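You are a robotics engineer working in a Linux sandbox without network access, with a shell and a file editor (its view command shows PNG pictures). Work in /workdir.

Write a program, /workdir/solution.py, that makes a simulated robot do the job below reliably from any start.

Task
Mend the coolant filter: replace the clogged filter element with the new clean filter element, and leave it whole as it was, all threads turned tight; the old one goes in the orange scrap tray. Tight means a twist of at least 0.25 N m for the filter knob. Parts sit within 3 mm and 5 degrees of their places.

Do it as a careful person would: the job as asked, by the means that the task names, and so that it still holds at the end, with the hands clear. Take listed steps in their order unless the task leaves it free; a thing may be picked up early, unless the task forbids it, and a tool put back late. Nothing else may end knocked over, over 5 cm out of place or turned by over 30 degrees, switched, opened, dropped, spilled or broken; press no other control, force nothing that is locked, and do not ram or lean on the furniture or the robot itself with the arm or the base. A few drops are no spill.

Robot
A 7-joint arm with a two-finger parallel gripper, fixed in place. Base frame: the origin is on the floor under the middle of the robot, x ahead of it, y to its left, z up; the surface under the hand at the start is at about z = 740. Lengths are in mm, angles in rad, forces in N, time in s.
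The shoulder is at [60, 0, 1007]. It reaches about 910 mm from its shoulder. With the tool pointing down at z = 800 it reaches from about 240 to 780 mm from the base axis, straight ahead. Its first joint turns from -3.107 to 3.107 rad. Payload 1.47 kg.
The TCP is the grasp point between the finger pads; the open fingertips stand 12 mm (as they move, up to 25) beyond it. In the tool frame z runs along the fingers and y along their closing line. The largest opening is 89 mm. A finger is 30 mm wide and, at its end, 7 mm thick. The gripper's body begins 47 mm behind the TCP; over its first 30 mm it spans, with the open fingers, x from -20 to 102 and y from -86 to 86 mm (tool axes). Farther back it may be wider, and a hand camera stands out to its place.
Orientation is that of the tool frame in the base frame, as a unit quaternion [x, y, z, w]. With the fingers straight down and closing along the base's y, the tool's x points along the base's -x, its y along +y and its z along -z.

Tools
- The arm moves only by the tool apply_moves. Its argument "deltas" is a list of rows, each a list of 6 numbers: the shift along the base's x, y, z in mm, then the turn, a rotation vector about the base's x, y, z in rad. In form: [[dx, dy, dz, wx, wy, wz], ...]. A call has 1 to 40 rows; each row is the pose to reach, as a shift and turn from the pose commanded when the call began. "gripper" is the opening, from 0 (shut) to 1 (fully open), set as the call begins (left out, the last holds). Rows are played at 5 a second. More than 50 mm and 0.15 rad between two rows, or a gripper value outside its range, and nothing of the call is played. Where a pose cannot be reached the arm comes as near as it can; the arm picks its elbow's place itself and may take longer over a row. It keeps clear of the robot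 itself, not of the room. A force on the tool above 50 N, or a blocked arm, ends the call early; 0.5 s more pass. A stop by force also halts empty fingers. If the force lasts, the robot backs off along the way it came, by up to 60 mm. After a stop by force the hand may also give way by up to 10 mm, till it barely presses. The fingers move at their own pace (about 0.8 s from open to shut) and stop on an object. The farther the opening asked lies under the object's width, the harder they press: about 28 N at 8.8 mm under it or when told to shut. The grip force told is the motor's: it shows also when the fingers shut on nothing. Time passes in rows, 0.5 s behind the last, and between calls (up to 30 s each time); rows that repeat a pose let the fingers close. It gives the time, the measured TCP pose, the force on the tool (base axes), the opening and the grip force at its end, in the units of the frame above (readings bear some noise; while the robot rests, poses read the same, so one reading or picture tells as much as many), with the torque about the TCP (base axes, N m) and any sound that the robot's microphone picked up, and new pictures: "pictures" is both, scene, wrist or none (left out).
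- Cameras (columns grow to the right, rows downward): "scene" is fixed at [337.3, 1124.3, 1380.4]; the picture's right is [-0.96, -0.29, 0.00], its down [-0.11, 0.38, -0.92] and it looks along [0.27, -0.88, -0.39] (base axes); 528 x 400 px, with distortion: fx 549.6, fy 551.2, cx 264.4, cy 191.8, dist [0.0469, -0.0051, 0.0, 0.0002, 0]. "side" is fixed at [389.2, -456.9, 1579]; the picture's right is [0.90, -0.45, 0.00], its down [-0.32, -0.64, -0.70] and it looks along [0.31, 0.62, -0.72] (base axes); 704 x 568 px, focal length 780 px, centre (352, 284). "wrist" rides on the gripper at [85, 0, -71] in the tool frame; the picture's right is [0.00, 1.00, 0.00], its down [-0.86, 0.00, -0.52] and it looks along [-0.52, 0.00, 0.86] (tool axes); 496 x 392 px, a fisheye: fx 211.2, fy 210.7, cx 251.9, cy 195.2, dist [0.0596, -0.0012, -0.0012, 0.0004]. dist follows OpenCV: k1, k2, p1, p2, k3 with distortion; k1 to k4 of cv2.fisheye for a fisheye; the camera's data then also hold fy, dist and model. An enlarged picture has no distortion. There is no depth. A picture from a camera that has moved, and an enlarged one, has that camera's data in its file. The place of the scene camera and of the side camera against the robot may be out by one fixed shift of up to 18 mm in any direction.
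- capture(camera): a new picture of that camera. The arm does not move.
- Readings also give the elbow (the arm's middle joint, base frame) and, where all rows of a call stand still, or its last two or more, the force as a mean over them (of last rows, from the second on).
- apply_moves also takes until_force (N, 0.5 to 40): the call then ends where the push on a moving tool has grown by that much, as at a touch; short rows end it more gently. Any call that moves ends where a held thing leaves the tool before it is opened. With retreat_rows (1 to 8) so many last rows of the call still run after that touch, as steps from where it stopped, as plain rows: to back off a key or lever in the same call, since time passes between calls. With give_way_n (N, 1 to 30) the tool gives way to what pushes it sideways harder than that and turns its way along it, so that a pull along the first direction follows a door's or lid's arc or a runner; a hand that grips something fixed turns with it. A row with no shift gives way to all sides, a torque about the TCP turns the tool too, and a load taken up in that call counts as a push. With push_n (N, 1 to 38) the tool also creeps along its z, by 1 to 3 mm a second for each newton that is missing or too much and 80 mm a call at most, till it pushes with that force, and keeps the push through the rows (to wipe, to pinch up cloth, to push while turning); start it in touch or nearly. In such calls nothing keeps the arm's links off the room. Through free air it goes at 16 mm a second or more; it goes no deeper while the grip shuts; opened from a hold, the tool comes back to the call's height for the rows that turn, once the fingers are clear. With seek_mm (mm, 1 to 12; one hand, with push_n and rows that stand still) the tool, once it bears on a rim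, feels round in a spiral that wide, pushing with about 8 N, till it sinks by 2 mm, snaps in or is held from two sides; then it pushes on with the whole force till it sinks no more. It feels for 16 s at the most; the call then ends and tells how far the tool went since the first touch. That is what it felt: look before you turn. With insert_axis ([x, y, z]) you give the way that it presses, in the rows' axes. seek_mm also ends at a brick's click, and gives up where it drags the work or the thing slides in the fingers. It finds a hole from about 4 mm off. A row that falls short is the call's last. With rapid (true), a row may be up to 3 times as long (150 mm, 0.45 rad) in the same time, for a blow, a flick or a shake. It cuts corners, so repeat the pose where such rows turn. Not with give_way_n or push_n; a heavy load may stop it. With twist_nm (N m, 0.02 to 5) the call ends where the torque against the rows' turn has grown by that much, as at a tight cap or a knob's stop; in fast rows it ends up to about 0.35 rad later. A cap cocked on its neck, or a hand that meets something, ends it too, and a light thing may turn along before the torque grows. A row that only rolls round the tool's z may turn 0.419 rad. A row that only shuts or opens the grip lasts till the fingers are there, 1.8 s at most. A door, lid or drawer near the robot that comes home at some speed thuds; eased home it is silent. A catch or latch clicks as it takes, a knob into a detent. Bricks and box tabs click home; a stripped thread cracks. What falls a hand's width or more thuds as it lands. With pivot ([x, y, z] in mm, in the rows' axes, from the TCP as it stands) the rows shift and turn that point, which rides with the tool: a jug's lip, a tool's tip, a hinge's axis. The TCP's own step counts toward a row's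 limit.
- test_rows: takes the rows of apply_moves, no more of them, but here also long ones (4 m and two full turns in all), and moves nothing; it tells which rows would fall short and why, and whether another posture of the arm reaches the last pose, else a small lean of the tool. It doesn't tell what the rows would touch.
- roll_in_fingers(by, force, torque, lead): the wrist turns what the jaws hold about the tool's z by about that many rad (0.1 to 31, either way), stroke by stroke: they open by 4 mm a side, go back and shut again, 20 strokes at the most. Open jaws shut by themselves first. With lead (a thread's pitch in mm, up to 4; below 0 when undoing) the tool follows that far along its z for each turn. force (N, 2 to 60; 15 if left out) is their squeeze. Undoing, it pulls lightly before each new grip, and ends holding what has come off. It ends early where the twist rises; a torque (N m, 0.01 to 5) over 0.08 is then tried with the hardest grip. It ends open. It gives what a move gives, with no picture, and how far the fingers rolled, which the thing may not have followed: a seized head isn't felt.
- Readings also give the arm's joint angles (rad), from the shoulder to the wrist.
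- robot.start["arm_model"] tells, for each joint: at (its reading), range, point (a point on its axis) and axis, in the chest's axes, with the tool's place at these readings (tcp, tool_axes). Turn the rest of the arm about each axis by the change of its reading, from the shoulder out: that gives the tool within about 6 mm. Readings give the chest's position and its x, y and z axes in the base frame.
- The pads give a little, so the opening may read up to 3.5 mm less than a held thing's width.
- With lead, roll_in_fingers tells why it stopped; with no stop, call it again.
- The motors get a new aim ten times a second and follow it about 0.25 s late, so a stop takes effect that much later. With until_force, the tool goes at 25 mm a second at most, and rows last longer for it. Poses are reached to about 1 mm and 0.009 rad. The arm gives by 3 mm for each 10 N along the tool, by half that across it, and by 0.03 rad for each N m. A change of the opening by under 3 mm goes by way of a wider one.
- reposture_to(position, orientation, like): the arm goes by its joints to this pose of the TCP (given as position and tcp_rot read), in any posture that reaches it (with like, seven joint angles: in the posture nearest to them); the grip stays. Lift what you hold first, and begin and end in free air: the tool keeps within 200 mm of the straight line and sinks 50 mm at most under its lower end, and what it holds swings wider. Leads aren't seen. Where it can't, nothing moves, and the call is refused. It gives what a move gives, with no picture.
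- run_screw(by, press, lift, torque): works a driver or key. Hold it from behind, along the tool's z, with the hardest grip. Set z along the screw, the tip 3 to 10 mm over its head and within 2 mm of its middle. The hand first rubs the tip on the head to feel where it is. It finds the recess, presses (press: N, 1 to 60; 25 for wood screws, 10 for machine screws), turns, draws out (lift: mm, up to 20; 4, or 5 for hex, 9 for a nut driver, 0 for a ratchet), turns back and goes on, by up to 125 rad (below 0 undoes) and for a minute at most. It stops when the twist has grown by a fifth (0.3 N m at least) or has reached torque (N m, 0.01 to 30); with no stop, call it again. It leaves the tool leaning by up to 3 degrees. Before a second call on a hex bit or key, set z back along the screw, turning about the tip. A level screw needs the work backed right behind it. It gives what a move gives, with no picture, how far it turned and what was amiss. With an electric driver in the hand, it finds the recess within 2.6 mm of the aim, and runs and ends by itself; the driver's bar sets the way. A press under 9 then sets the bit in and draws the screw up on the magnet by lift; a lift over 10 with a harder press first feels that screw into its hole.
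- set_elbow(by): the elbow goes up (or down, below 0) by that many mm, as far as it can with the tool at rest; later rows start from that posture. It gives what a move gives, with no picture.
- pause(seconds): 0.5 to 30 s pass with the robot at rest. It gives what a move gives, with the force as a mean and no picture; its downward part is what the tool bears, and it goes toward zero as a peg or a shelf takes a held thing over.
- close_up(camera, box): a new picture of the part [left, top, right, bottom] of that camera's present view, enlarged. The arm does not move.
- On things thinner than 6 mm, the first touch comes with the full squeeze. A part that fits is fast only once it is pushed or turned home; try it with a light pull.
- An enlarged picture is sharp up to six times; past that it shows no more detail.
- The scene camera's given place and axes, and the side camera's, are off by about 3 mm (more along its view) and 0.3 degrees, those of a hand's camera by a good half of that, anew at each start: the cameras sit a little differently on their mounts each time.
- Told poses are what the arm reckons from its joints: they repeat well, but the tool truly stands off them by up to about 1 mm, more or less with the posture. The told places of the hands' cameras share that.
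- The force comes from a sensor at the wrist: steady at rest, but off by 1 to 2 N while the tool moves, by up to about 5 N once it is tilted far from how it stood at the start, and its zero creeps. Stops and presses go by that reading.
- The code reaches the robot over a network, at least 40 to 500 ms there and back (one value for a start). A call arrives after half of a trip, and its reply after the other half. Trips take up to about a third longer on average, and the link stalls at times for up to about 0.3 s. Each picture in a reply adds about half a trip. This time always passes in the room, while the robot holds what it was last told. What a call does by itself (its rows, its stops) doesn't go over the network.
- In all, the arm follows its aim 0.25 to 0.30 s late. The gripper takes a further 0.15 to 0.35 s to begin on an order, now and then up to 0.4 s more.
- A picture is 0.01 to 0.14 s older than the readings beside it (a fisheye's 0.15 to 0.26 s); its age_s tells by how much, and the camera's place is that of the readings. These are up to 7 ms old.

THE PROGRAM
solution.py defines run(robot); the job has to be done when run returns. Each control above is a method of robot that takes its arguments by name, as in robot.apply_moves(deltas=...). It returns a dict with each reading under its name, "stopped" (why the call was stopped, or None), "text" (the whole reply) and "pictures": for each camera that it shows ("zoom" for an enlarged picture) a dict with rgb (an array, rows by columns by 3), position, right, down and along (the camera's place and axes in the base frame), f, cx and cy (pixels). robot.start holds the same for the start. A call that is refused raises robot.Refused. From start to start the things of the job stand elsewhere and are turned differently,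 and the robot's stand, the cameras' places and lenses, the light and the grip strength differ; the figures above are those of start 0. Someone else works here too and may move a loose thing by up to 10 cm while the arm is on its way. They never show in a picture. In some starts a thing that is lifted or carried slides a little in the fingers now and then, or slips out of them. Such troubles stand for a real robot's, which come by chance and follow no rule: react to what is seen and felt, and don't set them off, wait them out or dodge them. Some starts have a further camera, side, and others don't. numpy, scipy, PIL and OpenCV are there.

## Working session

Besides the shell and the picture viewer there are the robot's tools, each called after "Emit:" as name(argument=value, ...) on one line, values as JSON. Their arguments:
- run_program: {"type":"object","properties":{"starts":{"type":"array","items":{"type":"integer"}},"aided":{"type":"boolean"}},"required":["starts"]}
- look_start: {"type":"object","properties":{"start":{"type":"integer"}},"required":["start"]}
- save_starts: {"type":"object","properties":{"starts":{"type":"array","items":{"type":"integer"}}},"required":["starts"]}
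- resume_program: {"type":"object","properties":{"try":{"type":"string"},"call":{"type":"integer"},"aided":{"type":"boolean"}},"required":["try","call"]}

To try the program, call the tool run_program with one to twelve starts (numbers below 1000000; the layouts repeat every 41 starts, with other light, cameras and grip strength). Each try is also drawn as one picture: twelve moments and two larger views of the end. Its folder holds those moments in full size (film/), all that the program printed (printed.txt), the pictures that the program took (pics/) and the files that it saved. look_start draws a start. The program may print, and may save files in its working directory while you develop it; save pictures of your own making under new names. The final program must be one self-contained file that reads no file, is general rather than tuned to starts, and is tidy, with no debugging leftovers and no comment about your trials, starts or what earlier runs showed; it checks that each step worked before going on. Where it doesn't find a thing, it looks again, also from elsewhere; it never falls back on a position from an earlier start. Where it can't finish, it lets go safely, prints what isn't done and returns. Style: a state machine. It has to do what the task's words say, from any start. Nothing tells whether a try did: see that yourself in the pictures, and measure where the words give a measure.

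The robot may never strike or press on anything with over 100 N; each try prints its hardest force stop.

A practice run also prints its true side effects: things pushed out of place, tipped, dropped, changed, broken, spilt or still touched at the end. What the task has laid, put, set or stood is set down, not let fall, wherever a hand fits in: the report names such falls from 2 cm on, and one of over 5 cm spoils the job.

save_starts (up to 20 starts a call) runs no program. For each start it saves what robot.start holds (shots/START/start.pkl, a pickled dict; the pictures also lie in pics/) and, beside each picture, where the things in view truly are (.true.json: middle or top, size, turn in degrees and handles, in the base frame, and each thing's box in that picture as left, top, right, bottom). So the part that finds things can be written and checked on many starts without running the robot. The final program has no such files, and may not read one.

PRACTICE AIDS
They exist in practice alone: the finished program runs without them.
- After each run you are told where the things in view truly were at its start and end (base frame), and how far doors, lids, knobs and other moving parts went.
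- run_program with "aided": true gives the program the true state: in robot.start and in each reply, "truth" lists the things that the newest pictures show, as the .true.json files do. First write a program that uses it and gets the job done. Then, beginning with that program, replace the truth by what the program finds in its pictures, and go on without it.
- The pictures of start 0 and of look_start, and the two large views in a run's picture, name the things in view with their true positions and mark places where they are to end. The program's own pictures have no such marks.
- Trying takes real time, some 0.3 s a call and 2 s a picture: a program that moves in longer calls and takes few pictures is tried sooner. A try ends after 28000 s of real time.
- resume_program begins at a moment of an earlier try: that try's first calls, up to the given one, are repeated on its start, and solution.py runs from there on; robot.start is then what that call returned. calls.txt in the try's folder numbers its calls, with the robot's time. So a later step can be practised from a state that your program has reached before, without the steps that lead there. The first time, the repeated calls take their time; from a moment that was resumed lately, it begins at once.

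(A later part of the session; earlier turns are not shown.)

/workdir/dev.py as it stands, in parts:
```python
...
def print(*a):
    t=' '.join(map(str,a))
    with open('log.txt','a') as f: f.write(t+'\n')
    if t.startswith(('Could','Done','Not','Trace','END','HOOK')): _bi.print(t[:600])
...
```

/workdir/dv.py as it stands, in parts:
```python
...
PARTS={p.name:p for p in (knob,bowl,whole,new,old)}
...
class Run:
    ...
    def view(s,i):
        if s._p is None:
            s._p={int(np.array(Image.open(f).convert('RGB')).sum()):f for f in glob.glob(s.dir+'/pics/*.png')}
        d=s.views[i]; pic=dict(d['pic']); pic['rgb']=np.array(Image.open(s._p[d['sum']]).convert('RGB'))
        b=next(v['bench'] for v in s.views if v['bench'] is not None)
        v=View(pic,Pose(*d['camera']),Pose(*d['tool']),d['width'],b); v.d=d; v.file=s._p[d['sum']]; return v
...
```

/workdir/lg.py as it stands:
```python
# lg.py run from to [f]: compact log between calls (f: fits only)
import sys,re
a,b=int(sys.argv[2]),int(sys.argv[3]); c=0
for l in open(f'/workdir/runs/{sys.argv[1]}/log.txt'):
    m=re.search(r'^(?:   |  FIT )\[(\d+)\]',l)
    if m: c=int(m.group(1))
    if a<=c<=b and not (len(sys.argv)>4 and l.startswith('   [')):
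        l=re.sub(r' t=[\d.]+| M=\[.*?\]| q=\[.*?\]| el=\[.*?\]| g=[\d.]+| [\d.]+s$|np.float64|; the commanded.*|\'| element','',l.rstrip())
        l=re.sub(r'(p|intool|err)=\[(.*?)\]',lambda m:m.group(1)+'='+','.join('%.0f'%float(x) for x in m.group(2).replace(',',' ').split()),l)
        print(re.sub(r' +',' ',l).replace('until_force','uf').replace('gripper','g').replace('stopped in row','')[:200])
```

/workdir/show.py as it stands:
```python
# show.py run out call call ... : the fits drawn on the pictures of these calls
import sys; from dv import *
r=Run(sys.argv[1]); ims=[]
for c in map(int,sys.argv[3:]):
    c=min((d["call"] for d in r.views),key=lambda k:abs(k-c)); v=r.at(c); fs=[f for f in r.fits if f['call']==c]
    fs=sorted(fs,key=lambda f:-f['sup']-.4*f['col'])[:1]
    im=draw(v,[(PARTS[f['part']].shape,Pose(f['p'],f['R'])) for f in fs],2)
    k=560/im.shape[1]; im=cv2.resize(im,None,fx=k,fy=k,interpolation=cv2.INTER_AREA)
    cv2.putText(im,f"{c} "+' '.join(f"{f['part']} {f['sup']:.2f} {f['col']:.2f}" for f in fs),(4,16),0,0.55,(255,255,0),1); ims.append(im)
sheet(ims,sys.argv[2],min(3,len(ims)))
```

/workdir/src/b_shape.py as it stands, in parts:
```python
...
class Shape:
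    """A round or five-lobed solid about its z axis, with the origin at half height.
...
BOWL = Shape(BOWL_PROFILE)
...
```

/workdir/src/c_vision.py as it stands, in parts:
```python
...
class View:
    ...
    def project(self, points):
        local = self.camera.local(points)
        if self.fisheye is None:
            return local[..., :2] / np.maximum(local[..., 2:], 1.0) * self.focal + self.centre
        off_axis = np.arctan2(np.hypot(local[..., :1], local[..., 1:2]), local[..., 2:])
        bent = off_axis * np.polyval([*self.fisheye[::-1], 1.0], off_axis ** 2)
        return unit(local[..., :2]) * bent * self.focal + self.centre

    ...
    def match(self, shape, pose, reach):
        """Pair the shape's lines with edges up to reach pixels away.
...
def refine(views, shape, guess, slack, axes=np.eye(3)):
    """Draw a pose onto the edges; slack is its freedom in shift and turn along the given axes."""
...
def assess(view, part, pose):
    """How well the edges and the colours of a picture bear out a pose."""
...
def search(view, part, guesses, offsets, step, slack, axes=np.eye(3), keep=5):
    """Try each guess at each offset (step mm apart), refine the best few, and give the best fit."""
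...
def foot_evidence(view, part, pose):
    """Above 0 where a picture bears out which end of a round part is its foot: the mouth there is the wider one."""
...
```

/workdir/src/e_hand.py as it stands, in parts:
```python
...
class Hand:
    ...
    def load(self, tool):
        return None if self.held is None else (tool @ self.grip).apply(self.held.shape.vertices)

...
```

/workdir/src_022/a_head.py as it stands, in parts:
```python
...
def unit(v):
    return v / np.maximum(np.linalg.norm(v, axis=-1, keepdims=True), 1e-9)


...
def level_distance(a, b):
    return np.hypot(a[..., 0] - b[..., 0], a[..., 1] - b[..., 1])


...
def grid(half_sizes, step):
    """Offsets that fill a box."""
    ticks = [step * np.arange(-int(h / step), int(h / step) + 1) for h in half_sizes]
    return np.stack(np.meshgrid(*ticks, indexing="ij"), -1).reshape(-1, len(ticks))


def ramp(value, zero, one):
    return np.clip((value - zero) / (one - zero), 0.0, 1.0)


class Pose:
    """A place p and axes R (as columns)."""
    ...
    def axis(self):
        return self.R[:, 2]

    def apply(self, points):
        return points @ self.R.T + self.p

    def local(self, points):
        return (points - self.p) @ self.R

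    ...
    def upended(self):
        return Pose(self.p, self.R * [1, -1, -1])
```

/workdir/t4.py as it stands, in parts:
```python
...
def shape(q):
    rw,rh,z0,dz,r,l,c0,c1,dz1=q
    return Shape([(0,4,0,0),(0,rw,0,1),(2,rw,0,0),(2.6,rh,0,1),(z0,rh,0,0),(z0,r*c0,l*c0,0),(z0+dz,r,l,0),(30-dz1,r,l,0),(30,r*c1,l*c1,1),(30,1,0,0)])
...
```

Emit:
run_program(starts=[123,129,141,142,124,126,128,130,132,134,136,138], aided=true)

```text
start 123: the program ran to its end; ended at 903 s after 364 calls; force stops 0; side effects: none; picture: runs/024_start123/film.png
truly, at the start (base frame, mm): clean filter element middle [621.0, 6.0, 775.0], turned 100.0 degrees; filter bowl middle [730.0, 30.0, 817.0], turned -90.0 degrees; filter knob middle [729.0, 30.0, 873.0], turned -90.0 degrees; orange scrap tray top [648.0, 258.0, 744.0], turned -55.0 degrees
truly, at the end (base frame, mm): clean filter element middle [731.0, 31.0, 811.0], turned 106.0 degrees; filter bowl middle [730.0, 31.0, 817.0], turned -92.0 degrees; filter knob middle [729.0, 29.0, 873.0], turned -30.0 degrees; clogged filter element middle [649.0, 251.0, 766.0], turned -9.0 degrees; orange scrap tray top [651.0, 251.0, 744.0], turned -54.0 degrees
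HOOK laid clogged element at [610.43 355.43 744.  ]
Could not put the clogged element in the scrap tray: the clogged element slipped out of the fingers
HOOK laid clean element at [587.2  339.17 744.  ]
Could not fit the clean element: the clean element slipped out of the fingers
Done: the element is changed, the old one is in the tray, the knob bears 0.45 N m.
END INSPECT {'SCRAP_ELEMENT': 1, 'FIT_ELEMENT': 1}

start 129: the program ran to its end; ended at 935 s after 350 calls; force stops 0; side effects: none; picture: runs/024_start129/film.png
truly, at the start (base frame, mm): clean filter element middle [692.0, -54.0, 775.0], turned 111.0 degrees; filter bowl middle [630.0, 130.0, 817.0], turned -90.0 degrees; filter knob middle [629.0, 130.0, 873.0], turned -90.0 degrees; orange scrap tray top [586.0, 370.0, 744.0], turned -116.0 degrees
truly, at the end (base frame, mm): clean filter element middle [630.0, 131.0, 811.0], turned 131.0 degrees; filter bowl middle [630.0, 131.0, 817.0], turned -90.0 degrees; filter knob middle [630.0, 129.0, 873.0], turned 19.0 degrees; clogged filter element middle [583.0, 371.0, 766.0], turned -150.0 degrees; orange scrap tray top [585.0, 371.0, 744.0], turned -116.0 degrees
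HOOK laid clogged element at [692.89 385.46 744.  ]
Could not put the clogged element in the scrap tray: the clogged element slipped out of the fingers
HOOK laid bowl at [510.84 449.37 744.  ]
Could not put the bowl back: the bowl slipped out of the fingers
Done: the element is changed, the old one is in the tray, the knob bears 0.46 N m.
END INSPECT {'SCRAP_ELEMENT': 1, 'FIT_BOWL': 1}

start 141: the program ran to its end; ended at 857 s after 324 calls; force stops 0; side effects: none; picture: runs/024_start141/film.png
truly, at the start (base frame, mm): clean filter element middle [485.0, -239.0, 775.0], turned 54.0 degrees; filter bowl middle [630.0, -20.0, 817.0], turned -90.0 degrees; filter knob middle [629.0, -20.0, 873.0], turned -90.0 degrees; orange scrap tray top [498.0, 225.0, 744.0], turned -107.0 degrees; scrap tray middle [498.0, 225.0, 757.0], turned -107.0 degrees
truly, at the end (base frame, mm): clean filter element middle [631.0, -20.0, 811.0], turned -132.0 degrees; filter bowl middle [630.0, -19.0, 817.0], turned -79.0 degrees; filter knob middle [629.0, -21.0, 873.0], turned -30.0 degrees; clogged filter element middle [505.0, 221.0, 766.0], turned -130.0 degrees; orange scrap tray top [505.0, 224.0, 744.0], turned -107.0 degrees; scrap tray middle [505.0, 224.0, 757.0], turned -107.0 degrees
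HOOK laid clogged element at [408.24 255.79 744.  ]
Could not put the clogged element in the scrap tray: the clogged element slipped out of the fingers
HOOK laid clean element at [402.63 219.94 744.  ]
Could not fit the clean element: the clean element slipped out of the fingers
Done: the element is changed, the old one is in the tray, the knob bears 0.47 N m.
END INSPECT {'SCRAP_ELEMENT': 1, 'FIT_ELEMENT': 1}

start 142: the program ran to its end; ended at 776 s after 287 calls; force stops 0; side effects: none; picture: runs/024_start142/film.png
truly, at the start (base frame, mm): clean filter element middle [680.0, -100.0, 775.0], turned 162.0 degrees; filter bowl middle [730.0, 80.0, 817.0], turned -90.0 degrees; filter knob middle [729.0, 80.0, 873.0], turned -90.0 degrees; orange scrap tray top [612.0, 258.0, 744.0], turned -69.0 degrees
truly, at the end (base frame, mm): clean filter element middle [730.0, 80.0, 811.0], turned -177.0 degrees; filter bowl middle [730.0, 80.0, 817.0], turned -120.0 degrees; filter knob middle [729.0, 79.0, 873.0], turned -31.0 degrees; clogged filter element middle [614.0, 272.0, 766.0], turned -110.0 degrees; orange scrap tray top [611.0, 267.0, 744.0], turned -69.0 degrees
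HOOK laid bowl at [505.2  259.98 744.  ]
Could not lift off the bowl: the bowl slipped out of the fingers
HOOK laid clogged element at [663.76 167.77 744.  ]
Could not put the clogged element in the scrap tray: the clogged element slipped out of the fingers
Done: the element is changed, the old one is in the tray, the knob bears 0.44 N m.
END INSPECT {'REMOVE_BOWL': 1, 'SCRAP_ELEMENT': 1}

start 124: the program ran to its end; ended at 952 s after 324 calls; force stops 0; side effects: none; picture: runs/024_start124/film.png
truly, at the start (base frame, mm): clean filter element middle [591.0, 26.0, 775.0], turned 129.0 degrees; filter bowl middle [730.0, 130.0, 817.0], turned -90.0 degrees; filter knob middle [729.0, 130.0, 873.0], turned -90.0 degrees; orange scrap tray top [629.0, 367.0, 744.0], turned -58.0 degrees
truly, at the end (base frame, mm): clean filter element middle [730.0, 131.0, 811.0], turned 142.0 degrees; filter bowl middle [730.0, 130.0, 817.0], turned -89.0 degrees; filter knob middle [730.0, 129.0, 873.0], turned -21.0 degrees; clogged filter element middle [627.0, 370.0, 766.0], turned 170.0 degrees; orange scrap tray top [630.0, 367.0, 744.0], turned -58.0 degrees
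HOOK laid clogged element at [696.81 284.79 744.  ]
Could not put the clogged element in the scrap tray: the clogged element slipped out of the fingers
HOOK laid clean element at [566.3  288.87 744.  ]
Could not fit the clean element: the clean element slipped out of the fingers
Done: the element is changed, the old one is in the tray, the knob bears 0.44 N m.
END INSPECT {'SCRAP_ELEMENT': 1, 'FIT_ELEMENT': 1}

start 126: the program ran to its end; ended at 1008 s after 350 calls; force stops 0; side effects: none; picture: runs/024_start126/film.png
truly, at the start (base frame, mm): clean filter element middle [703.0, 88.0, 775.0], turned 47.0 degrees; filter bowl middle [630.0, 30.0, 817.0], turned -90.0 degrees; filter knob middle [629.0, 30.0, 873.0], turned -90.0 degrees; orange scrap tray top [511.0, 286.0, 744.0], turned -80.0 degrees; scrap tray middle [511.0, 286.0, 757.0], turned -80.0 degrees
truly, at the end (base frame, mm): clean filter element middle [631.0, 30.0, 811.0], turned 101.0 degrees; filter bowl middle [630.0, 31.0, 817.0], turned -112.0 degrees; filter knob middle [630.0, 29.0, 873.0], turned 11.0 degrees; clogged filter element middle [512.0, 285.0, 766.0], turned -130.0 degrees; orange scrap tray top [510.0, 282.0, 744.0], turned -80.0 degrees
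HOOK laid clogged element at [516.69 389.42 744.  ]
Could not put the clogged element in the scrap tray: the clogged element slipped out of the fingers
HOOK laid bowl at [524.86 396.95 744.  ]
Could not put the bowl back: the bowl slipped out of the fingers
Done: the element is changed, the old one is in the tray, the knob bears 0.43 N m.
END INSPECT {'SCRAP_ELEMENT': 1, 'FIT_BOWL': 1}

start 128: the program ran to its end; ended at 917 s after 362 calls; force stops 0; side effects: none; picture: runs/024_start128/film.png
truly, at the start (base frame, mm): clean filter element middle [489.0, 82.0, 775.0], turned -140.0 degrees; filter bowl middle [630.0, 80.0, 817.0], turned -90.0 degrees; filter knob middle [629.0, 80.0, 873.0], turned -90.0 degrees; orange scrap tray top [645.0, 328.0, 744.0], turned -103.0 degrees
truly, at the end (base frame, mm): clean filter element middle [630.0, 80.0, 811.0], turned -150.0 degrees; filter bowl middle [630.0, 80.0, 817.0], turned -90.0 degrees; filter knob middle [630.0, 79.0, 873.0], turned 15.0 degrees; clogged filter element middle [653.0, 340.0, 766.0], turned -129.0 degrees; orange scrap tray top [645.0, 327.0, 744.0], turned -102.0 degrees
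HOOK laid clogged element at [656.07 430.46 744.  ]
Could not put the clogged element in the scrap tray: the clogged element slipped out of the fingers
HOOK laid clean element at [666.96 432.48 744.  ]
Could not fit the clean element: the clean element slipped out of the fingers
Done: the element is changed, the old one is in the tray, the knob bears 0.50 N m.
END INSPECT {'SCRAP_ELEMENT': 1, 'FIT_ELEMENT': 1}

start 130: the program ran to its end; ended at 1368 s after 502 calls; force stops 0; side effects: none; picture: runs/024_start130/film.png
truly, at the start (base frame, mm): clean filter element middle [460.0, 59.0, 775.0], turned -159.0 degrees; filter bowl middle [630.0, 130.0, 817.0], turned -90.0 degrees; filter knob middle [629.0, 130.0, 873.0], turned -90.0 degrees; orange scrap tray top [614.0, 378.0, 744.0], turned -80.0 degrees
truly, at the end (base frame, mm): clean filter element middle [631.0, 130.0, 811.0], turned -160.0 degrees; filter bowl middle [630.0, 131.0, 817.0], turned 37.0 degrees; filter knob middle [630.0, 129.0, 873.0], turned 12.0 degrees; clogged filter element middle [613.0, 380.0, 766.0], turned -110.0 degrees; orange scrap tray top [610.0, 377.0, 744.0], turned -81.0 degrees
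HOOK laid bowl at [706.91 407.87 744.  ]
Could not lift off the bowl: the bowl slipped out of the fingers
HOOK laid clogged element at [626.01 487.06 744.  ]
Could not put the clogged element in the scrap tray: the clogged element slipped out of the fingers
Could not put the clogged element in the scrap tray: a move was stopped: stopped in row 9: the held thing left the tool; the commanded pose is now the measured one
Could not put the bowl back: a move was stopped: stopped in row 8: the held thing left the tool; the commanded pose is now the measured one
Done: the element is changed, the old one is in the tray, the knob bears 0.44 N m.
END INSPECT {'REMOVE_BOWL': 1, 'SCRAP_ELEMENT': 2, 'FIT_BOWL': 1}

start 132: the program ran to its end; ended at 1100 s after 399 calls; force stops 0; side effects: none; picture: runs/024_start132/film.png
truly, at the start (base frame, mm): clean filter element middle [704.0, -123.0, 775.0], turned -150.0 degrees; filter bowl middle [680.0, 130.0, 817.0], turned -90.0 degrees; filter knob middle [679.0, 130.0, 873.0], turned -90.0 degrees; orange scrap tray top [564.0, 311.0, 744.0], turned -118.0 degrees
truly, at the end (base frame, mm): clean filter element middle [680.0, 131.0, 811.0], turned 177.0 degrees; filter bowl middle [680.0, 131.0, 817.0], turned -6.0 degrees; filter knob middle [680.0, 129.0, 873.0], turned -22.0 degrees; clogged filter element middle [560.0, 312.0, 766.0], turned 30.0 degrees; orange scrap tray top [560.0, 313.0, 744.0], turned -119.0 degrees
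HOOK laid bowl at [634.48 397.17 744.  ]
Could not lift off the bowl: the bowl slipped out of the fingers
HOOK laid clogged element at [644.44 265.32 744.  ]
Could not put the clogged element in the scrap tray: the clogged element slipped out of the fingers
Could not fit the clean element: a move was stopped: stopped in row 10: the held thing left the tool; the commanded pose is now the measured one
Done: the element is changed, the old one is in the tray, the knob bears 0.56 N m.
END INSPECT {'REMOVE_BOWL': 1, 'SCRAP_ELEMENT': 1, 'FIT_ELEMENT': 1}

start 134: the program ran to its end; ended at 906 s after 337 calls; force stops 0; side effects: none; picture: runs/024_start134/film.png
truly, at the start (base frame, mm): clean filter element middle [644.0, -45.0, 775.0], turned -89.0 degrees; filter bowl middle [630.0, 130.0, 817.0], turned -90.0 degrees; filter knob middle [629.0, 130.0, 873.0], turned -90.0 degrees; orange scrap tray top [515.0, 335.0, 744.0], turned -115.0 degrees
truly, at the end (base frame, mm): clean filter element middle [630.0, 130.0, 811.0], turned 52.0 degrees; filter bowl middle [630.0, 130.0, 817.0], turned -81.0 degrees; filter knob middle [630.0, 129.0, 873.0], turned -14.0 degrees; clogged filter element middle [509.0, 336.0, 766.0], turned -150.0 degrees; orange scrap tray top [510.0, 337.0, 744.0], turned -114.0 degrees
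HOOK laid clogged element at [606.7  310.45 744.  ]
Could not put the clogged element in the scrap tray: the clogged element slipped out of the fingers
HOOK laid clean element at [508.24 222.24 744.  ]
Could not fit the clean element: the clean element slipped out of the fingers
Done: the element is changed, the old one is in the tray, the knob bears 0.43 N m.
END INSPECT {'SCRAP_ELEMENT': 1, 'FIT_ELEMENT': 1}

start 136: the program ran to its end; ended at 910 s after 321 calls; force stops 0; side effects: none; picture: runs/024_start136/film.png
truly, at the start (base frame, mm): clean filter element middle [439.0, -93.0, 775.0], turned 28.0 degrees; filter bowl middle [630.0, 80.0, 817.0], turned -90.0 degrees; filter knob middle [629.0, 80.0, 873.0], turned -90.0 degrees; orange scrap tray top [562.0, 290.0, 744.0], turned -55.0 degrees
truly, at the end (base frame, mm): clean filter element middle [630.0, 81.0, 811.0], turned 57.0 degrees; filter bowl middle [630.0, 80.0, 817.0], turned 70.0 degrees; filter knob middle [630.0, 79.0, 873.0], turned 11.0 degrees; clogged filter element middle [570.0, 295.0, 766.0], turned 149.0 degrees; orange scrap tray top [569.0, 298.0, 744.0], turned -55.0 degrees
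HOOK laid clogged element at [522.12 189.67 744.  ]
Could not put the clogged element in the scrap tray: the clogged element slipped out of the fingers
HOOK laid bowl at [517.42 195.64 744.  ]
Could not put the bowl back: the bowl slipped out of the fingers
Done: the element is changed, the old one is in the tray, the knob bears 0.45 N m.
END INSPECT {'SCRAP_ELEMENT': 1, 'FIT_BOWL': 1}

start 138: the program ran to its end; ended at 1925 s after 880 calls; force stops 0; side effects: none; picture: runs/024_start138/film.png
truly, at the start (base frame, mm): clean filter element middle [566.0, -49.0, 775.0], turned 84.0 degrees; filter bowl middle [630.0, 130.0, 817.0], turned -90.0 degrees; filter knob middle [629.0, 130.0, 873.0], turned -90.0 degrees; orange scrap tray top [456.0, 244.0, 744.0], turned -102.0 degrees; scrap tray middle [456.0, 244.0, 757.0], turned -102.0 degrees
truly, at the end (base frame, mm): clean filter element middle [630.0, 131.0, 811.0], turned 109.0 degrees; filter bowl middle [581.0, -40.0, 781.0], turned -89.0 degrees; filter knob middle [481.0, 61.0, 755.0], turned 98.0 degrees; clogged filter element middle [458.0, 244.0, 766.0], turned 31.0 degrees; orange scrap tray top [459.0, 245.0, 744.0], turned -100.0 degrees; filter leaflet middle [875.0, 38.0, 873.0], turned -106.0 degrees; scrap tray middle [459.0, 245.0, 757.0], turned -100.0 degrees
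HOOK laid bowl at [567.76 285.02 744.  ]
Could not lift off the bowl: the bowl slipped out of the fingers
HOOK laid clogged element at [355.03 206.93 744.  ]
Could not put the clogged element in the scrap tray: the clogged element slipped out of the fingers
Could not put the bowl back: the bowl does not go down over the stud
Could not put the bowl back: the bowl does not go down over the stud
Could not put the bowl back: the bowl does not go down over the stud
Could not put the bowl back: the bowl does not go down over the stud
Could not put the bowl back: the bowl does not go down over the stud
Could not put the bowl back: the bowl does not go down over the stud
Could not put the bowl back: the bowl does not go down over the stud
Could not put the bowl back: the bowl does not go down over the stud
Could not put the bowl back: the bowl does not go down over the stud
Could not put the bowl back: the bowl does not go down over the stud
Could not put the bowl back: the bowl does not go down over the stud
Could not put the bowl back: the bowl does not go down over the stud
Not done: put the bowl back; start the knob on its thread; screw the knob down; make sure that the knob is tight; look the work over
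END FIT_BOWL {'REMOVE_BOWL': 1, 'SCRAP_ELEMENT': 1, 'FIT_BOWL': 12}
```

```bash
cd /workdir && grep -n -E "^==|Could|HOOK" runs/024_start138/log.txt | cut -c1-100 | sed -n 1,22p; n=$(grep -m1 "== FIT_BOWL" runs/024_start138/log.txt | sed 's/.*call=//'); python3 lg.py 024_start138 $n $((n+110)) | grep -v "sup=0.[0-4]" | cut -c1-170
```

```text
1:== SURVEY t=0 call=0
28:== MEASURE t=39.2 call=20
45:== REMOVE_KNOB t=73.1 call=35
87:== REMOVE_BOWL t=348.1 call=77
104:HOOK laid bowl at [567.76 285.02 744.  ]
105:Could not lift off the bowl: the bowl slipped out of the fingers
106:== RECOVER t=384.9 call=93
110:== REMOVE_BOWL t=390.6 call=96
145:== SCRAP_ELEMENT t=443.5 call=118
162:HOOK laid clogged element at [355.03 206.93 744.  ]
163:Could not put the clogged element in the scrap tray: the clogged element slipped out of the fing
164:== RECOVER t=487.0 call=134
168:== SCRAP_ELEMENT t=493.1 call=137
299:== FIT_ELEMENT t=733.0 call=234
327:== FIT_BOWL t=788.0 call=261
435:Could not put the bowl back: the bowl does not go down over the stud
436:== RECOVER t=1001.4 call=368
440:== FIT_BOWL t=1006.9 call=371
486:Could not put the bowl back: the bowl does not go down over the stud
487:== RECOVER t=1086.5 call=416
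491:== FIT_BOWL t=1092.0 call=419
534:Could not put the bowl back: the bowl does not go down over the stud
 FIT [261] clean n=1 p=629,131,813 ax=[-0. -0. 1.] tilt=0.2 sup=0.75 col=0.72 intool=1,0,85 lean=-1.3 err=0,1,2 ttilt=0
== FIT_BOWL call=261
 [262] 2 p=629,132,921 F=[0.3, 1.0, 0.1] w=65.6 q7=-1.511
 [263] 8 {g: (0.74)} p=598,264,931 F=[0.2, 0.9, 0.1] w=65.6 q7=-1.07
 [264] 6 {g: (0.74)} p=598,264,832 F=[0.4, 0.8, 0.0] w=65.6 q7=-1.126
 FIT [265] bowl n=1 p=573,285,770 ax=[ 0.08 1. -0.04] tilt=92.2 sup=0.61 col=0.99 intool=6,0,70 lean=102.4 err=2,2,2 ttilt=90
 [266] 2 p=593,269,820 F=[0.2, 1.2, 0.0] w=65.6 q7=-1.126
 [267] 13 {uf: 6} p=576,278,779 F=[0.2, 1.1, 0.3] w=65.6 q7=-1.134
 FIT [268] bowl n=1 p=572,283,769 ax=[ 0.09 1. -0.01] tilt=90.8 sup=0.59 col=0.90 intool=2,0,12 lean=100.9 err=1,0,1 ttilt=90
 [269] 2 p=576,277,779 F=[0.0, 1.4, 0.1] w=65.6 q7=-1.136
 [270] 2 {g: 0.47} p=576,277,780 F=[-0.2, 1.3, 0.3] w=56.0 q7=-1.136
 [271] 6 {uf: 18} p=576,277,789 F=[0.3, 1.0, -1.4] w=56.0 q7=-1.131
 [272] 9 p=576,277,931 F=[0.4, 1.0, -1.5] w=56.0 q7=-1.049
 FIT [273] bowl n=3 p=571,283,920 ax=[0.1 1. 0.01] tilt=89.6 sup=0.59 col=0.89 intool=3,0,13 lean=99.7 err=0,-0,1 ttilt=90
 FIT [273] bowl n=31 p=571,283,920 ax=[0.1 1. 0.01] tilt=89.6 sup=0.59 col=0.89 intool=3,0,13 lean=99.7 err=0,-0,1 ttilt=90
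 [274] 17 p=545,400,922 F=[0.4, 1.1, -1.5] w=56.0 q7=-2.354
 [275] 2 p=545,400,922 F=[0.4, 1.1, -1.4] w=56.0 q7=-2.354
 [277] 7 p=545,399,820 F=[0.7, 1.1, -1.2] w=56.0 q7=-2.347
 FIT [278] bowl n=3 p=540,400,808 ax=[-1. -0. 0.] tilt=89.9 sup=0.66 col=0.93 intool=3,0,13 lean=99.7 err=1,-0,1 ttilt=90
 FIT [278] bowl n=31 p=540,400,808 ax=[-1. -0. 0.] tilt=89.9 sup=0.66 col=0.93 intool=3,0,13 lean=99.7 err=1,-0,1 ttilt=90
 [279] 10 {uf: 5} p=545,400,785 F=[0.6, 1.1, -1.6] w=56.0 q7=-2.344
 [280] 14 {uf: 3} p=545,400,781 F=[0.4, 1.2, 0.3] w=56.0 q7=-2.344  7: TOUCH
 [281] 11 {uf: 3} p=545,400,781 F=[0.4, 1.5, 0.5] w=56.0 q7=-2.344  4: TOUCH
 [282] 2 {g: 0.74} p=545,400,781 F=[0.2, 1.1, 0.4] w=65.9 q7=-2.351
 [283] 7 p=555,400,840 F=[0.3, 1.1, 0.0] w=65.9 q7=-2.365
 FIT [284] bowl n=1 p=540,397,768 ax=[-1. -0. -0.02] tilt=90.9 sup=0.82 col=0.99 intool=3,-3,74 lean=100.6 err=1,0,-0 ttilt=90
 [285] 6 p=555,400,922 F=[0.2, 1.7, -0.1] w=65.9 q7=-2.368
 [286] 25 {g: (0.74)} p=477,397,922 F=[0.6, 1.0, 0.8] w=65.9 q7=1.539
 [287] 5 {g: (0.74)} p=467,397,921 F=[0.2, 1.2, 1.0] w=65.9 q7=2.093
 [288] 10 p=426,363,1057 F=[0.8, 1.8, 0.1] w=65.9 q7=0.764
 [289] reposture_to {position: [426.632391570633, 362.7461956557533, 1057.0], like: [0.7802065096668305, 0.2, 0.0, 1.7, 0.0, 1.3, 0.7688603301314694], orientation: [0.999
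 [290] 11 {g: (0.74)} p=466,397,921 F=[0.3, 1.4, 1.0] w=65.9 q7=2.082
 [291] 6 {g: (0.74)} p=467,396,808 F=[0.3, 1.8, 1.0] w=65.9 q7=2.416
 FIT [292] bowl n=1 p=539,398,768 ax=[-1. -0.01 -0.03] tilt=91.6 sup=0.79 col=1.00 intool=11,-1,83 lean=-37.8 err=0,1,-0 ttilt=90
 [293] 2 p=478,397,800 F=[0.3, 1.5, 1.0] w=65.9 q7=2.445
 [294] 13 {uf: 6} p=515,398,773 F=[0.2, 1.5, 0.7] w=65.9 q7=2.47
 FIT [295] bowl n=1 p=539,397,768 ax=[-1. -0.01 0. ] tilt=90.0 sup=0.81 col=1.00 intool=11,1,23 lean=-36.0 err=-0,0,0 ttilt=90
 [296] 2 p=514,397,774 F=[0.2, 1.4, 0.5] w=65.9 q7=2.471
 [297] 2 {g: 0.47} p=514,397,774 F=[0.2, 2.0, 0.8] w=55.7 q7=2.47
 [298] 6 {uf: 18} p=514,396,784 F=[0.0, 1.5, -0.5] w=55.7 q7=2.443
 [299] 9 p=514,397,922 F=[0.2, 1.6, -0.4] w=55.7 q7=2.049
 FIT [300] bowl n=3 p=539,397,915 ax=[-1. -0.01 -0.02] tilt=91.1 sup=0.74 col=1.00 intool=10,0,25 lean=-37.2 err=-1,0,-0 ttilt=90
 [301] 23 p=433,355,1058 F=[0.0, 1.4, -1.4] w=55.7 q7=-1.67
 [302] reposture_to {position: [433.29174146250807, 354.7650867551472, 1057.0], like: [0.7600907276520109, 0.2, 0.0, 1.7, 0.0, 1.3, -1.6920405214983538], orientation: [0.
 [303] 9 p=494,405,947 F=[0.7, 1.4, -0.8] w=55.7 q7=-1.194
 [304] 2 p=494,405,947 F=[0.5, 1.8, -0.9] w=55.7 q7=-1.192
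 [306] 7 p=494,404,847 F=[0.7, 1.5, -1.1] w=55.7 q7=-1.066
 FIT [307] bowl n=3 p=499,400,821 ax=[-0.02 0.01 1. ] tilt=1.2 sup=0.71 col=0.95 intool=10,0,25 lean=-35.9 err=0,0,0 ttilt=179
 [308] 11 {uf: 5} p=495,404,812 F=[0.9, 1.3, -0.6] w=55.7 q7=-1.04
 [309] 14 {uf: 3} p=495,404,808 F=[0.3, 1.5, 0.5] w=55.7 q7=-1.035  6: TOUCH
 [310] 11 {uf: 3} p=495,404,808 F=[0.4, 1.9, 0.9] w=55.7 q7=-1.033  4: TOUCH
 [311] 2 {g: 0.88} p=495,404,808 F=[0.5, 1.8, 0.7] w=78.1 q7=-1.035
 [312] 7 p=468,427,856 F=[0.7, 1.4, -0.2] w=78.1 q7=-1.056
 FIT [313] bowl n=1 p=500,400,781 ax=[ 0.02 -0.02 1. ] tilt=1.4 sup=0.69 col=0.97 intool=10,0,86 lean=-37.5 err=0,-0,0 ttilt=180
 [314] 5 p=468,426,923 F=[0.5, 1.8, 0.9] w=78.1 q7=-1.14
 [315] 9 {g: (0.88)} p=501,399,921 F=[0.4, 1.4, 0.2] w=78.1 q7=-1.403
 [316] 5 {g: (0.88)} p=501,400,872 F=[0.4, 1.4, 0.8] w=78.1 q7=-1.395
 FIT [317] bowl n=1 p=500,401,786 ax=[ 0.01 -0.02 1. ] tilt=1.1 sup=0.61 col=0.84 intool=1,0,86 lean=-1.2 err=-0,1,5 ttilt=180
 [318] 2 p=500,401,863 F=[0.3, 1.7, 0.3] w=78.1 q7=-1.389
 [319] 13 {uf: 6} p=500,400,817 F=[0.3, 1.3, 0.6] w=78.1 q7=-1.381
 FIT [320] bowl n=1 p=500,401,784 ax=[ 0.01 -0.01 1. ] tilt=0.9 sup=0.51 col=0.82 intool=0,0,33 lean=-0.9 err=-0,1,3 ttilt=180
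 [321] 2 {g: 0.47} p=500,400,817 F=[0.5, 1.5, 0.4] w=55.7 q7=-1.381
 [322] 6 {uf: 18} p=500,400,827 F=[0.2, 1.6, -1.0] w=55.7 q7=-1.382
 [323] 8 p=500,400,952 F=[0.4, 1.1, -0.7] w=55.7 q7=-1.407
 FIT [324] bowl n=3 p=500,400,917 ax=[0. 0. 1.] tilt=0.3 sup=0.77 col=0.98 intool=-0,-0,36 lean=0.1 err=-0,-0,1 ttilt=180
 [325] 2 p=500,400,957 F=[0.1, 1.3, -1.0] w=55.7 q7=-1.407
 [326] 15 p=630,130,956 F=[0.0, 1.4, -1.0] w=55.7 q7=-1.585
 [327] 2 p=630,130,957 F=[0.2, 1.6, -1.1] w=55.7 q7=-1.585
 FIT [328] bowl n=3 p=630,130,921 ax=[-0. -0. 1.] tilt=0.2 sup=0.73 col=0.98 intool=-0,0,36 lean=0.1 err=1,0,1 ttilt=180
 [329] 2 p=630,130,951 F=[0.1, 1.2, -0.9] w=55.7 q7=-1.585
 [330] 8 {uf: 5} p=630,130,927 F=[0.2, 1.4, -1.1] w=55.7 q7=-1.585
 [331] 9 {uf: 5} p=630,131,924 F=[0.7, 1.4, 0.7] w=55.7 q7=-1.585  8: TOUCH
 [332] 6 {uf: 5} p=630,131,923 F=[0.0, 1.3, 0.9] w=55.7 q7=-1.583  5: TOUCH
 FIT [333] bowl n=3 p=630,130,888 ax=[-0. 0. 1.] tilt=0.1 sup=0.75 col=0.98 intool=-0,0,36 lean=0.1 err=-0,-1,1 ttilt=180
 [334] 5 {uf: 18} p=630,131,927 F=[0.1, 1.2, -1.8] w=55.7 q7=-1.585
 [335] 2 {uf: 12} p=630,131,927 F=[0.0, 1.3, -1.9] w=55.7 q7=-1.585
 [336] 9 {uf: 5} p=630,131,923 F=[0.6, 0.9, 0.5] w=55.7 q7=-1.583  8: TOUCH
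 [337] 6 {uf: 5} p=630,131,923 F=[0.3, 1.1, 0.5] w=55.7 q7=-1.583  6: TOUCH
 FIT [338] bowl n=3 p=630,130,888 ax=[-0. 0. 1.] tilt=0.0 sup=0.74 col=0.97 intool=-0,0,36 lean=0.1 err=-0,-1,1 ttilt=180
 [339] 5 {uf: 18} p=630,131,927 F=[0.0, 1.4, -1.1] w=55.7 q7=-1.583
 [340] 2 {uf: 12} p=631,131,927 F=[-0.8, 0.6, -1.1] w=55.7 q7=-1.583
 [341] 9 {uf: 5} p=631,130,923 F=[0.0, 0.9, 0.6] w=55.7 q7=-1.585  8: TOUCH
 [342] 6 {uf: 5} p=631,130,923 F=[-0.3, 1.3, 0.6] w=55.7 q7=-1.583  5: TOUCH
 FIT [343] bowl n=3 p=631,130,887 ax=[-0. 0. 1.] tilt=0.1 sup=0.73 col=0.98 intool=-0,0,36 lean=0.1 err=-0,0,0 ttilt=180
 [344] 5 {uf: 18} p=631,130,928 F=[-0.4, 1.2, -0.8] w=55.7 q7=-1.583
 [345] 5 {uf: 12} p=629,131,927 F=[0.5, 1.2, -1.1] w=55.7 q7=-1.581
 [346] 9 {uf: 5} p=629,130,923 F=[0.2, 1.2, 0.3] w=55.7 q7=-1.583  8: TOUCH
 [347] 6 {uf: 5} p=629,130,923 F=[0.4, 1.1, 0.5] w=55.7 q7=-1.581  6: TOUCH
 FIT [348] bowl n=3 p=629,130,887 ax=[0. 0. 1.] tilt=0.1 sup=0.73 col=0.99 intool=-0,0,36 lean=0.1 err=-0,-1,0 ttilt=180
 [349] 5 {uf: 18} p=629,131,927 F=[0.3, 1.4, -1.4] w=55.7 q7=-1.581
 [350] 5 {uf: 12} p=631,131,927 F=[-0.9, -0.9, -1.8] w=55.7 q7=-1.578
 [351] 9 {uf: 5} p=631,131,924 F=[-0.6, 0.5, 0.0] w=55.7 q7=-1.58  7: TOUCH
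 [352] 7 {uf: 5} p=631,131,924 F=[0.4, 0.8, 0.0] w=55.7 q7=-1.581  5: TOUCH
 FIT [353] bowl n=3 p=631,131,888 ax=[-0. 0.01 1. ] tilt=0.5 sup=0.72 col=0.98 intool=-0,0,36 lean=0.6 err=-0,-0,1 ttilt=179
 [354] 5 {uf: 18} p=631,132,927 F=[-1.6, 0.2, -1.6] w=55.7 q7=-1.58
 [355] 5 {uf: 12} p=630,130,927 F=[0.8, 1.2, -1.4] w=55.7 q7=-1.588
 [356] 9 {uf: 5} p=630,130,923 F=[0.1, 1.0, 0.4] w=55.7 q7=-1.588  8: TOUCH
 [357] 6 {uf: 5} p=631,130,923 F=[1.0, 1.2, 0.6] w=55.7 q7=-1.588  6: TOUCH
 FIT [358] bowl n=3 p=630,129,887 ax=[0. 0. 1.] tilt=0.0 sup=0.72 col=0.96 intool=-0,0,36 lean=0.6 err=-1,-1,0 ttilt=180
 [359] 5 {uf: 18} p=631,130,927 F=[0.5, 1.3, -1.4] w=55.7 q7=-1.588
 [360] 5 {uf: 12} p=631,131,927 F=[0.0, -0.6, -1.4] w=55.7 q7=-1.581
 [361] 9 {uf: 5} p=630,132,924 F=[0.2, 1.0, 0.4] w=55.7 q7=-1.583  7: TOUCH
 [362] 7 {uf: 5} p=631,131,923 F=[0.4, 0.6, 0.4] w=55.7 q7=-1.583  6: TOUCH
 FIT [363] bowl n=3 p=630,131,888 ax=[-0. 0.01 1. ] tilt=0.6 sup=0.72 col=0.98 intool=-0,0,36 lean=1.0 err=-0,0,1 ttilt=179
 [364] 5 {uf: 18} p=631,131,927 F=[-0.7, 0.2, -1.6] w=55.7 q7=-1.583
 [365] 5 {uf: 12} p=632,130,928 F=[-1.7, 0.4, -1.4] w=55.7 q7=-1.592
 [366] 9 {uf: 5} p=632,130,923 F=[-0.6, 1.2, 0.1] w=55.7 q7=-1.593  7: TOUCH
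 [367] 6 {uf: 5} p=631,130,923 F=[-1.0, 1.1, 0.3] w=55.7 q7=-1.593  4: TOUCH
 FIT [368] bowl n=3 p=631,129,888 ax=[-0. 0. 1.] tilt=0.0 sup=0.73 col=0.97 intool=-0,0,36 lean=1.0 err=-0,-1,1 ttilt=180
Could not put the bowl back: the bowl does not go down over the stud
== RECOVER call=368
 [369] 3 p=631,130,923 F=[-2.3, 0.8, 1.1] w=55.7 q7=-1.593
 [370] 10 {uf: 18} p=632,130,957 F=[0.4, 1.2, -1.2] w=55.7 q7=-1.59
 FIT [371] bowl n=3 p=631,129,921 ax=[-0. 0. 1.] tilt=0.1 sup=0.71 col=0.98 intool=-1,0,36 lean=1.0 err=-1,-1,0 ttilt=180
== FIT_BOWL call=371
```

```bash
cd /workdir && python3 show.py 024_start138 v/s.png 292 295 313 317 320 324 && cat > t19.py <<'E'
from dv import *
r=Run('024_start138')
for f in r.fits:
    if f['part']=='bowl' and f['sup']>.5 and 96<f['call']<335:
        v=r.view(f['view']); P=Pose(f['p'],f['R'])
        print(f['call'],f['truth']['tilt'],'ev %.2f'%foot_evidence(v,bowl,P),'sup %.2f'%f['sup'],'flipped %.2f'%assess(v,bowl,refine([v],BOWL,P.upended(),[5,5,5,.05,.05,.3])).support, 'facing %.2f'%(unit(v.camera.p-P.p)@P.axis))
E
python3 t19.py
```

```text
100 90 ev -0.02 sup 0.65 flipped 0.96 facing -0.47
103 90 ev 0.00 sup 0.56 flipped 0.57 facing -0.11
112 90 ev -0.00 sup 0.70 flipped 0.69 facing 0.04
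118 90 ev 0.00 sup 0.81 flipped 0.91 facing -0.06
265 90 ev 0.00 sup 0.61 flipped 0.64 facing 0.29
268 90 ev -0.00 sup 0.59 flipped 0.77 facing 0.56
273 90 ev -0.00 sup 0.59 flipped 0.72 facing 0.57
273 90 ev -0.00 sup 0.59 flipped 0.72 facing 0.57
278 90 ev 0.00 sup 0.66 flipped 0.76 facing 0.57
278 90 ev 0.00 sup 0.66 flipped 0.76 facing 0.57
284 90 ev -0.00 sup 0.82 flipped 0.85 facing 0.33
292 90 ev 0.00 sup 0.79 flipped 0.74 facing 0.44
295 90 ev -0.00 sup 0.81 flipped 0.79 facing 0.27
300 90 ev -0.00 sup 0.74 flipped 0.73 facing 0.26
307 179 ev -0.00 sup 0.71 flipped 0.71 facing 0.28
313 180 ev -0.00 sup 0.69 flipped 0.75 facing 0.45
317 180 ev 0.12 sup 0.61 flipped 0.42 facing 0.87
320 180 ev 0.17 sup 0.51 flipped 0.53 facing 0.77
324 180 ev 0.16 sup 0.77 flipped 0.67 facing 0.78
328 180 ev 0.19 sup 0.73 flipped 0.64 facing 0.78
333 180 ev 0.16 sup 0.75 flipped 0.67 facing 0.78
```

View /workdir/v/s.png

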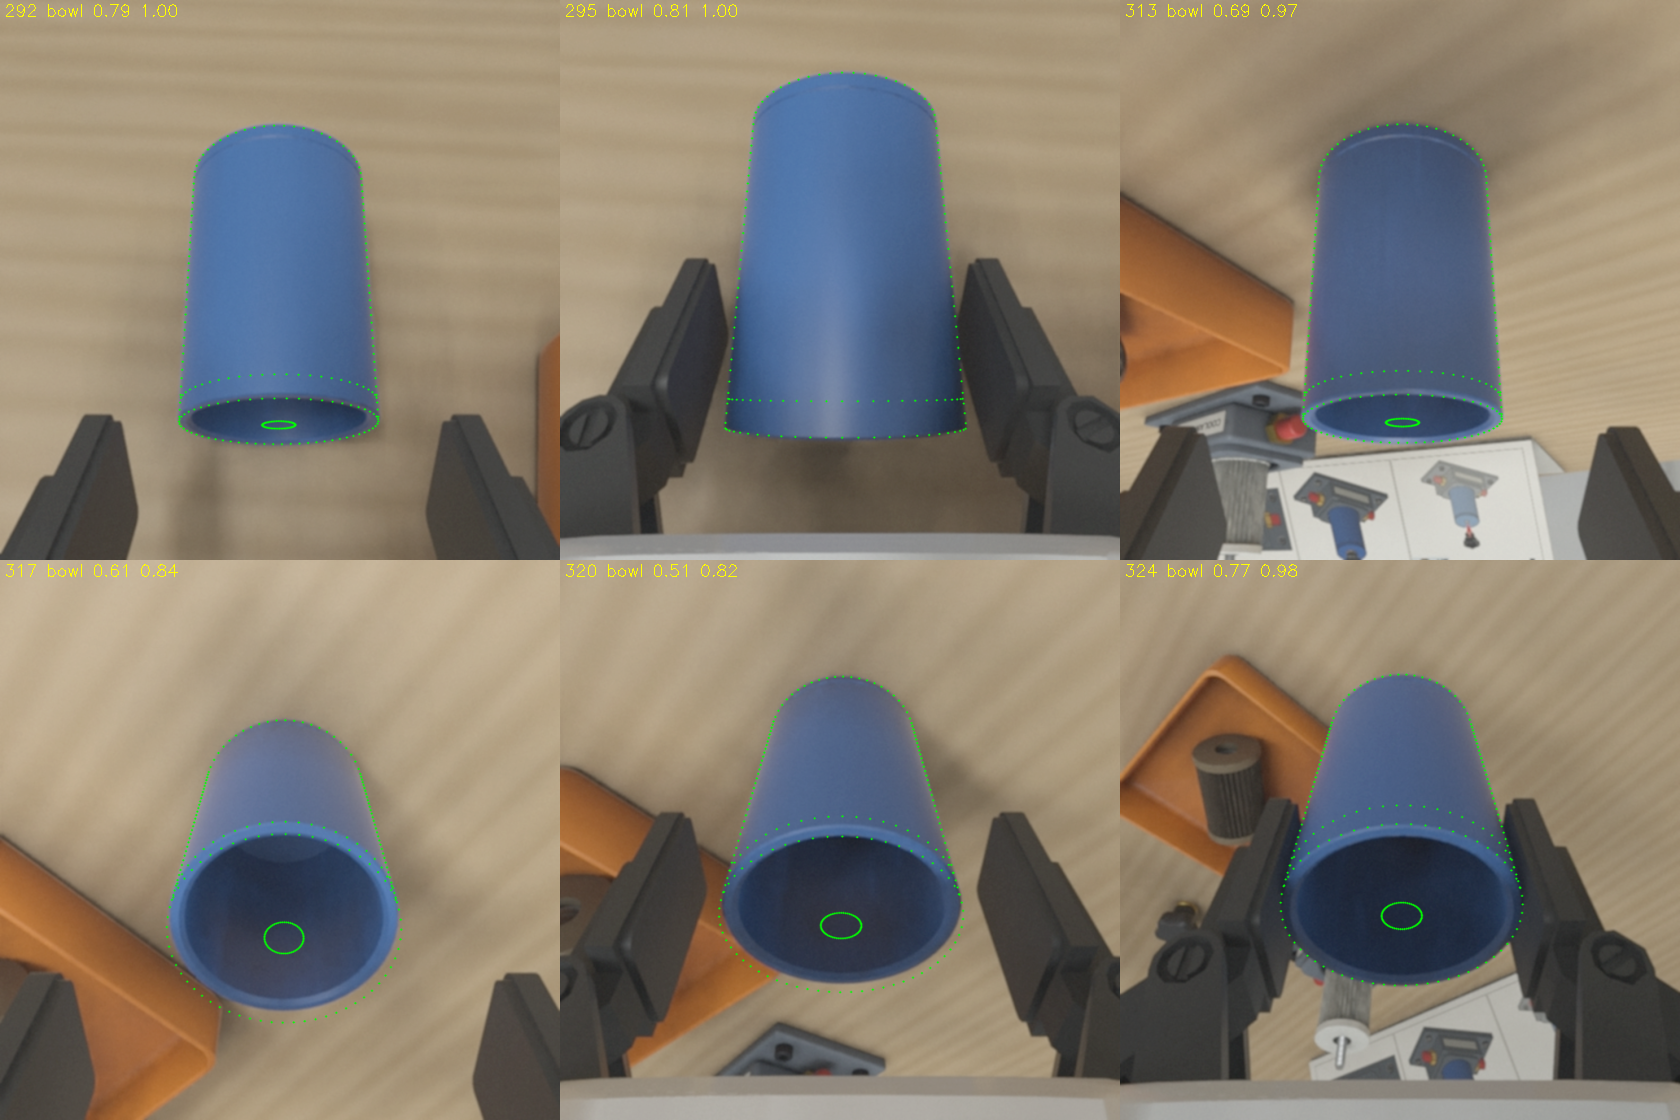

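```bash
cd /workdir && cat > t20.py <<'E'
from dv import *
import sys
from multiprocessing import Pool
def ring(view,pose,z,r):
    s=Shape([(0,r-.1,0,0),(0,r,0,1),(0,28,0,0),(2*abs(z),28,0,0),(2*abs(z),r,0,1),(2*abs(z),r-.1,0,0)])
    points, found, _, clarity = view.match(s, pose, 2)
    if not len(points): return 0
    clarity = clarity * ramp(np.linalg.norm(found - view.project(pose.apply(points)), axis=1), 2.0, 1.2)
    return clarity[level_distance(points,0*Z)<27].sum()/60
def one(d):
    try: r=Run(d[5:])
    except Exception: return []
    out=[]; n=0; last=None
    for f in r.fits:
        if f['part'] not in('bowl','clean element') or f['sup']<0.55 or f['sup']+.4*f['col']<.75 or not f['truth']: continue
        x=r.views[f['view']]; t=f['truth']
        if np.linalg.norm(f['p']-t['centre'])>10 or np.linalg.norm(f['p']-x['camera'][0])>260: continue
        if last==f['view']: continue
        last=f['view']
        if t['tilt']<20:
            n+=1
            if n%5: continue
        v=r.view(f['view']); P=Pose(f['p'],f['R']); part=PARTS[f['part']]
        if P.local(v.camera.p)[2]<0: P=P.upended()      # top toward the camera
        facing=unit(v.camera.p-P.apply(Z*part.shape.height/2))@P.axis
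        if facing<0.25: continue
        label=np.sign(np.cos(np.radians(t['tilt']))*P.axis[2]) if abs(t['tilt']-90)>12 else 0
        a,b=(search(v,part,[Q],grid([2,2,4],2)@P.R.T,2,[3,3,3,.03,.03,.1],keep=3) for Q in (P,P.upended()))
        h=part.shape.height/2
        if part is bowl: vals=[ring(v,a.pose,h,4.7),ring(v,b.pose,h,25.7),ring(v,b.pose,h,24.3)]
        else: vals=[ring(v,a.pose,h,7.8),ring(v,b.pose,h,9.4),0]
        out.append((f['part'],label,facing,*vals,a.support-b.support,foot_evidence(v,part,P),d[5:],f['call']))
    return out
o=sum(Pool(2).map(one,sorted(sum((glob.glob('runs/%s*'%p) for p in sys.argv[1:]),[])),1),[])
pickle.dump(o,open('v/t20.pkl','wb')); print(len(o))
E
time timeout 575 python3 t20.py 020 021 023 024
```

```text
412
real	2m17.430s
user	3m34.031s
sys	0m11.538s
```

```bash
cd /workdir && python3 -c "
import pickle,numpy as np
o=pickle.load(open('v/t20.pkl','rb'))
np.set_printoptions(precision=2,suppress=True,linewidth=200)
for p in ('bowl','clean element'):
  for lab in (1,-1):
    a=np.array([e[2:8] for e in o if e[0]==p and e[1]==lab])
    print(p,lab,len(a),'cols: facing hole mouth mouth2 dsup old diff')
    if len(a): print(np.percentile(np.c_[a,a[:,1]-a[:,2:4].max(1)],[0,5,50,95,100],axis=0))
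  for e in o:
    if e[0]==p and e[1]==0 and (abs(e[3]-max(e[4:6]))<.45 or (e[3]-max(e[4:6]))*e[7]<0): print('  ',np.array(e[2:8]),*e[8:])
  print(sum(e[0]==p and e[1]==0 for e in o))
"
```

```text
bowl 1 84 cols: facing hole mouth mouth2 dsup old diff
[[0.38 0.58 0.   0.   0.14 0.02 0.51]
 [0.46 0.7  0.   0.   0.23 0.08 0.58]
 [0.59 1.   0.08 0.08 0.32 0.29 0.88]
 [0.82 1.   0.27 0.25 0.38 0.4  0.99]
 [0.99 1.   0.43 0.4  0.5  0.4  1.  ]]
bowl -1 136 cols: facing hole mouth mouth2 dsup old diff
[[ 0.26  0.01  0.23  0.18 -0.21 -0.6  -0.87]
 [ 0.62  0.04  0.27  0.4  -0.14 -0.5  -0.76]
 [ 0.66  0.08  0.31  0.46  0.09  0.13 -0.38]
 [ 0.89  0.14  0.88  0.82  0.11  0.17 -0.33]
 [ 0.99  0.41  1.    1.    0.12  0.19 -0.3 ]]
   [ 0.48  0.49  0.66  0.22 -0.01  0.04] 024_start129 207
   [ 0.49  0.45  0.58  0.27 -0.03  0.08] 024_start129 209
   [ 0.67  0.5   0.64  0.29  0.03 -0.2 ] 024_start129 212
   [ 0.66  0.48  0.42  0.39  0.06 -0.02] 024_start129 216
   [ 0.66  0.65  0.5   0.43  0.05 -0.1 ] 024_start129 224
   [ 0.48  0.39  0.59  0.25 -0.07 -0.11] 024_start129 230
   [ 0.26  0.41  0.83  0.33 -0.12 -0.  ] 024_start138 273
57
clean element 1 56 cols: facing hole mouth mouth2 dsup old diff
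[[0.26 0.73 0.   0.   0.07 0.   0.53]
 [0.28 0.91 0.   0.   0.09 0.   0.59]
 [0.58 1.   0.17 0.   0.13 0.19 0.8 ]
 [0.84 1.   0.33 0.   0.19 0.4  0.99]
 [0.95 1.   0.39 0.   0.25 0.4  1.  ]]
clean element -1 29 cols: facing hole mouth mouth2 dsup old diff
[[ 0.28  0.26  0.57  0.   -0.13 -0.58 -0.54]
 [ 0.57  0.32  0.61  0.   -0.09 -0.56 -0.51]
 [ 0.94  0.91  0.92  0.   -0.01 -0.48 -0.  ]
 [ 1.    1.    0.97  0.    0.01 -0.07  0.05]
 [ 1.    1.    0.99  0.    0.03  0.    0.14]]
   [ 0.83  0.99  0.96  0.   -0.18 -0.05] 020_start10 166
   [ 0.84  0.49  0.95  0.   -0.22  0.12] 020_start10 168
   [ 0.95  0.99  0.97  0.    0.01 -0.36] 020_start10 171
   [ 0.95  0.83  0.92  0.   -0.02 -0.48] 020_start10 175
   [ 0.95  0.96  1.    0.   -0.   -0.6 ] 020_start10 180
   [ 0.98  0.88  0.86  0.   -0.04 -0.46] 020_start9 211
   [ 0.88  0.58  0.85  0.   -0.17 -0.45] 020_start9 217
   [ 0.79  0.59  0.9   0.   -0.2  -0.05] 021_start85 154
   [ 0.65  0.44  0.8   0.   -0.07 -0.35] 021_start85 158
   [ 0.91  0.74  0.93  0.   -0.22 -0.42] 023_start133 178
   [ 0.66  0.5   0.83  0.   -0.1   0.02] 023_start94 211
   [ 0.49  0.62  0.89  0.   -0.06 -0.3 ] 023_start94 220
   [ 0.66  0.4   0.6   0.   -0.02 -0.3 ] 023_start94 223
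   [ 0.65  0.39  0.66  0.   -0.11 -0.26] 023_start94 227
   [ 0.65  0.27  0.72  0.   -0.12 -0.32] 023_start94 232
   [ 0.48  0.37  0.8   0.   -0.08 -0.23] 024_start123 208
   [ 0.98  0.96  0.86  0.   -0.06 -0.45] 024_start132 223
   [ 0.98  0.95  0.92  0.   -0.06 -0.52] 024_start132 227
   [ 0.87  0.57  0.88  0.   -0.18 -0.48] 024_start132 230
50
```

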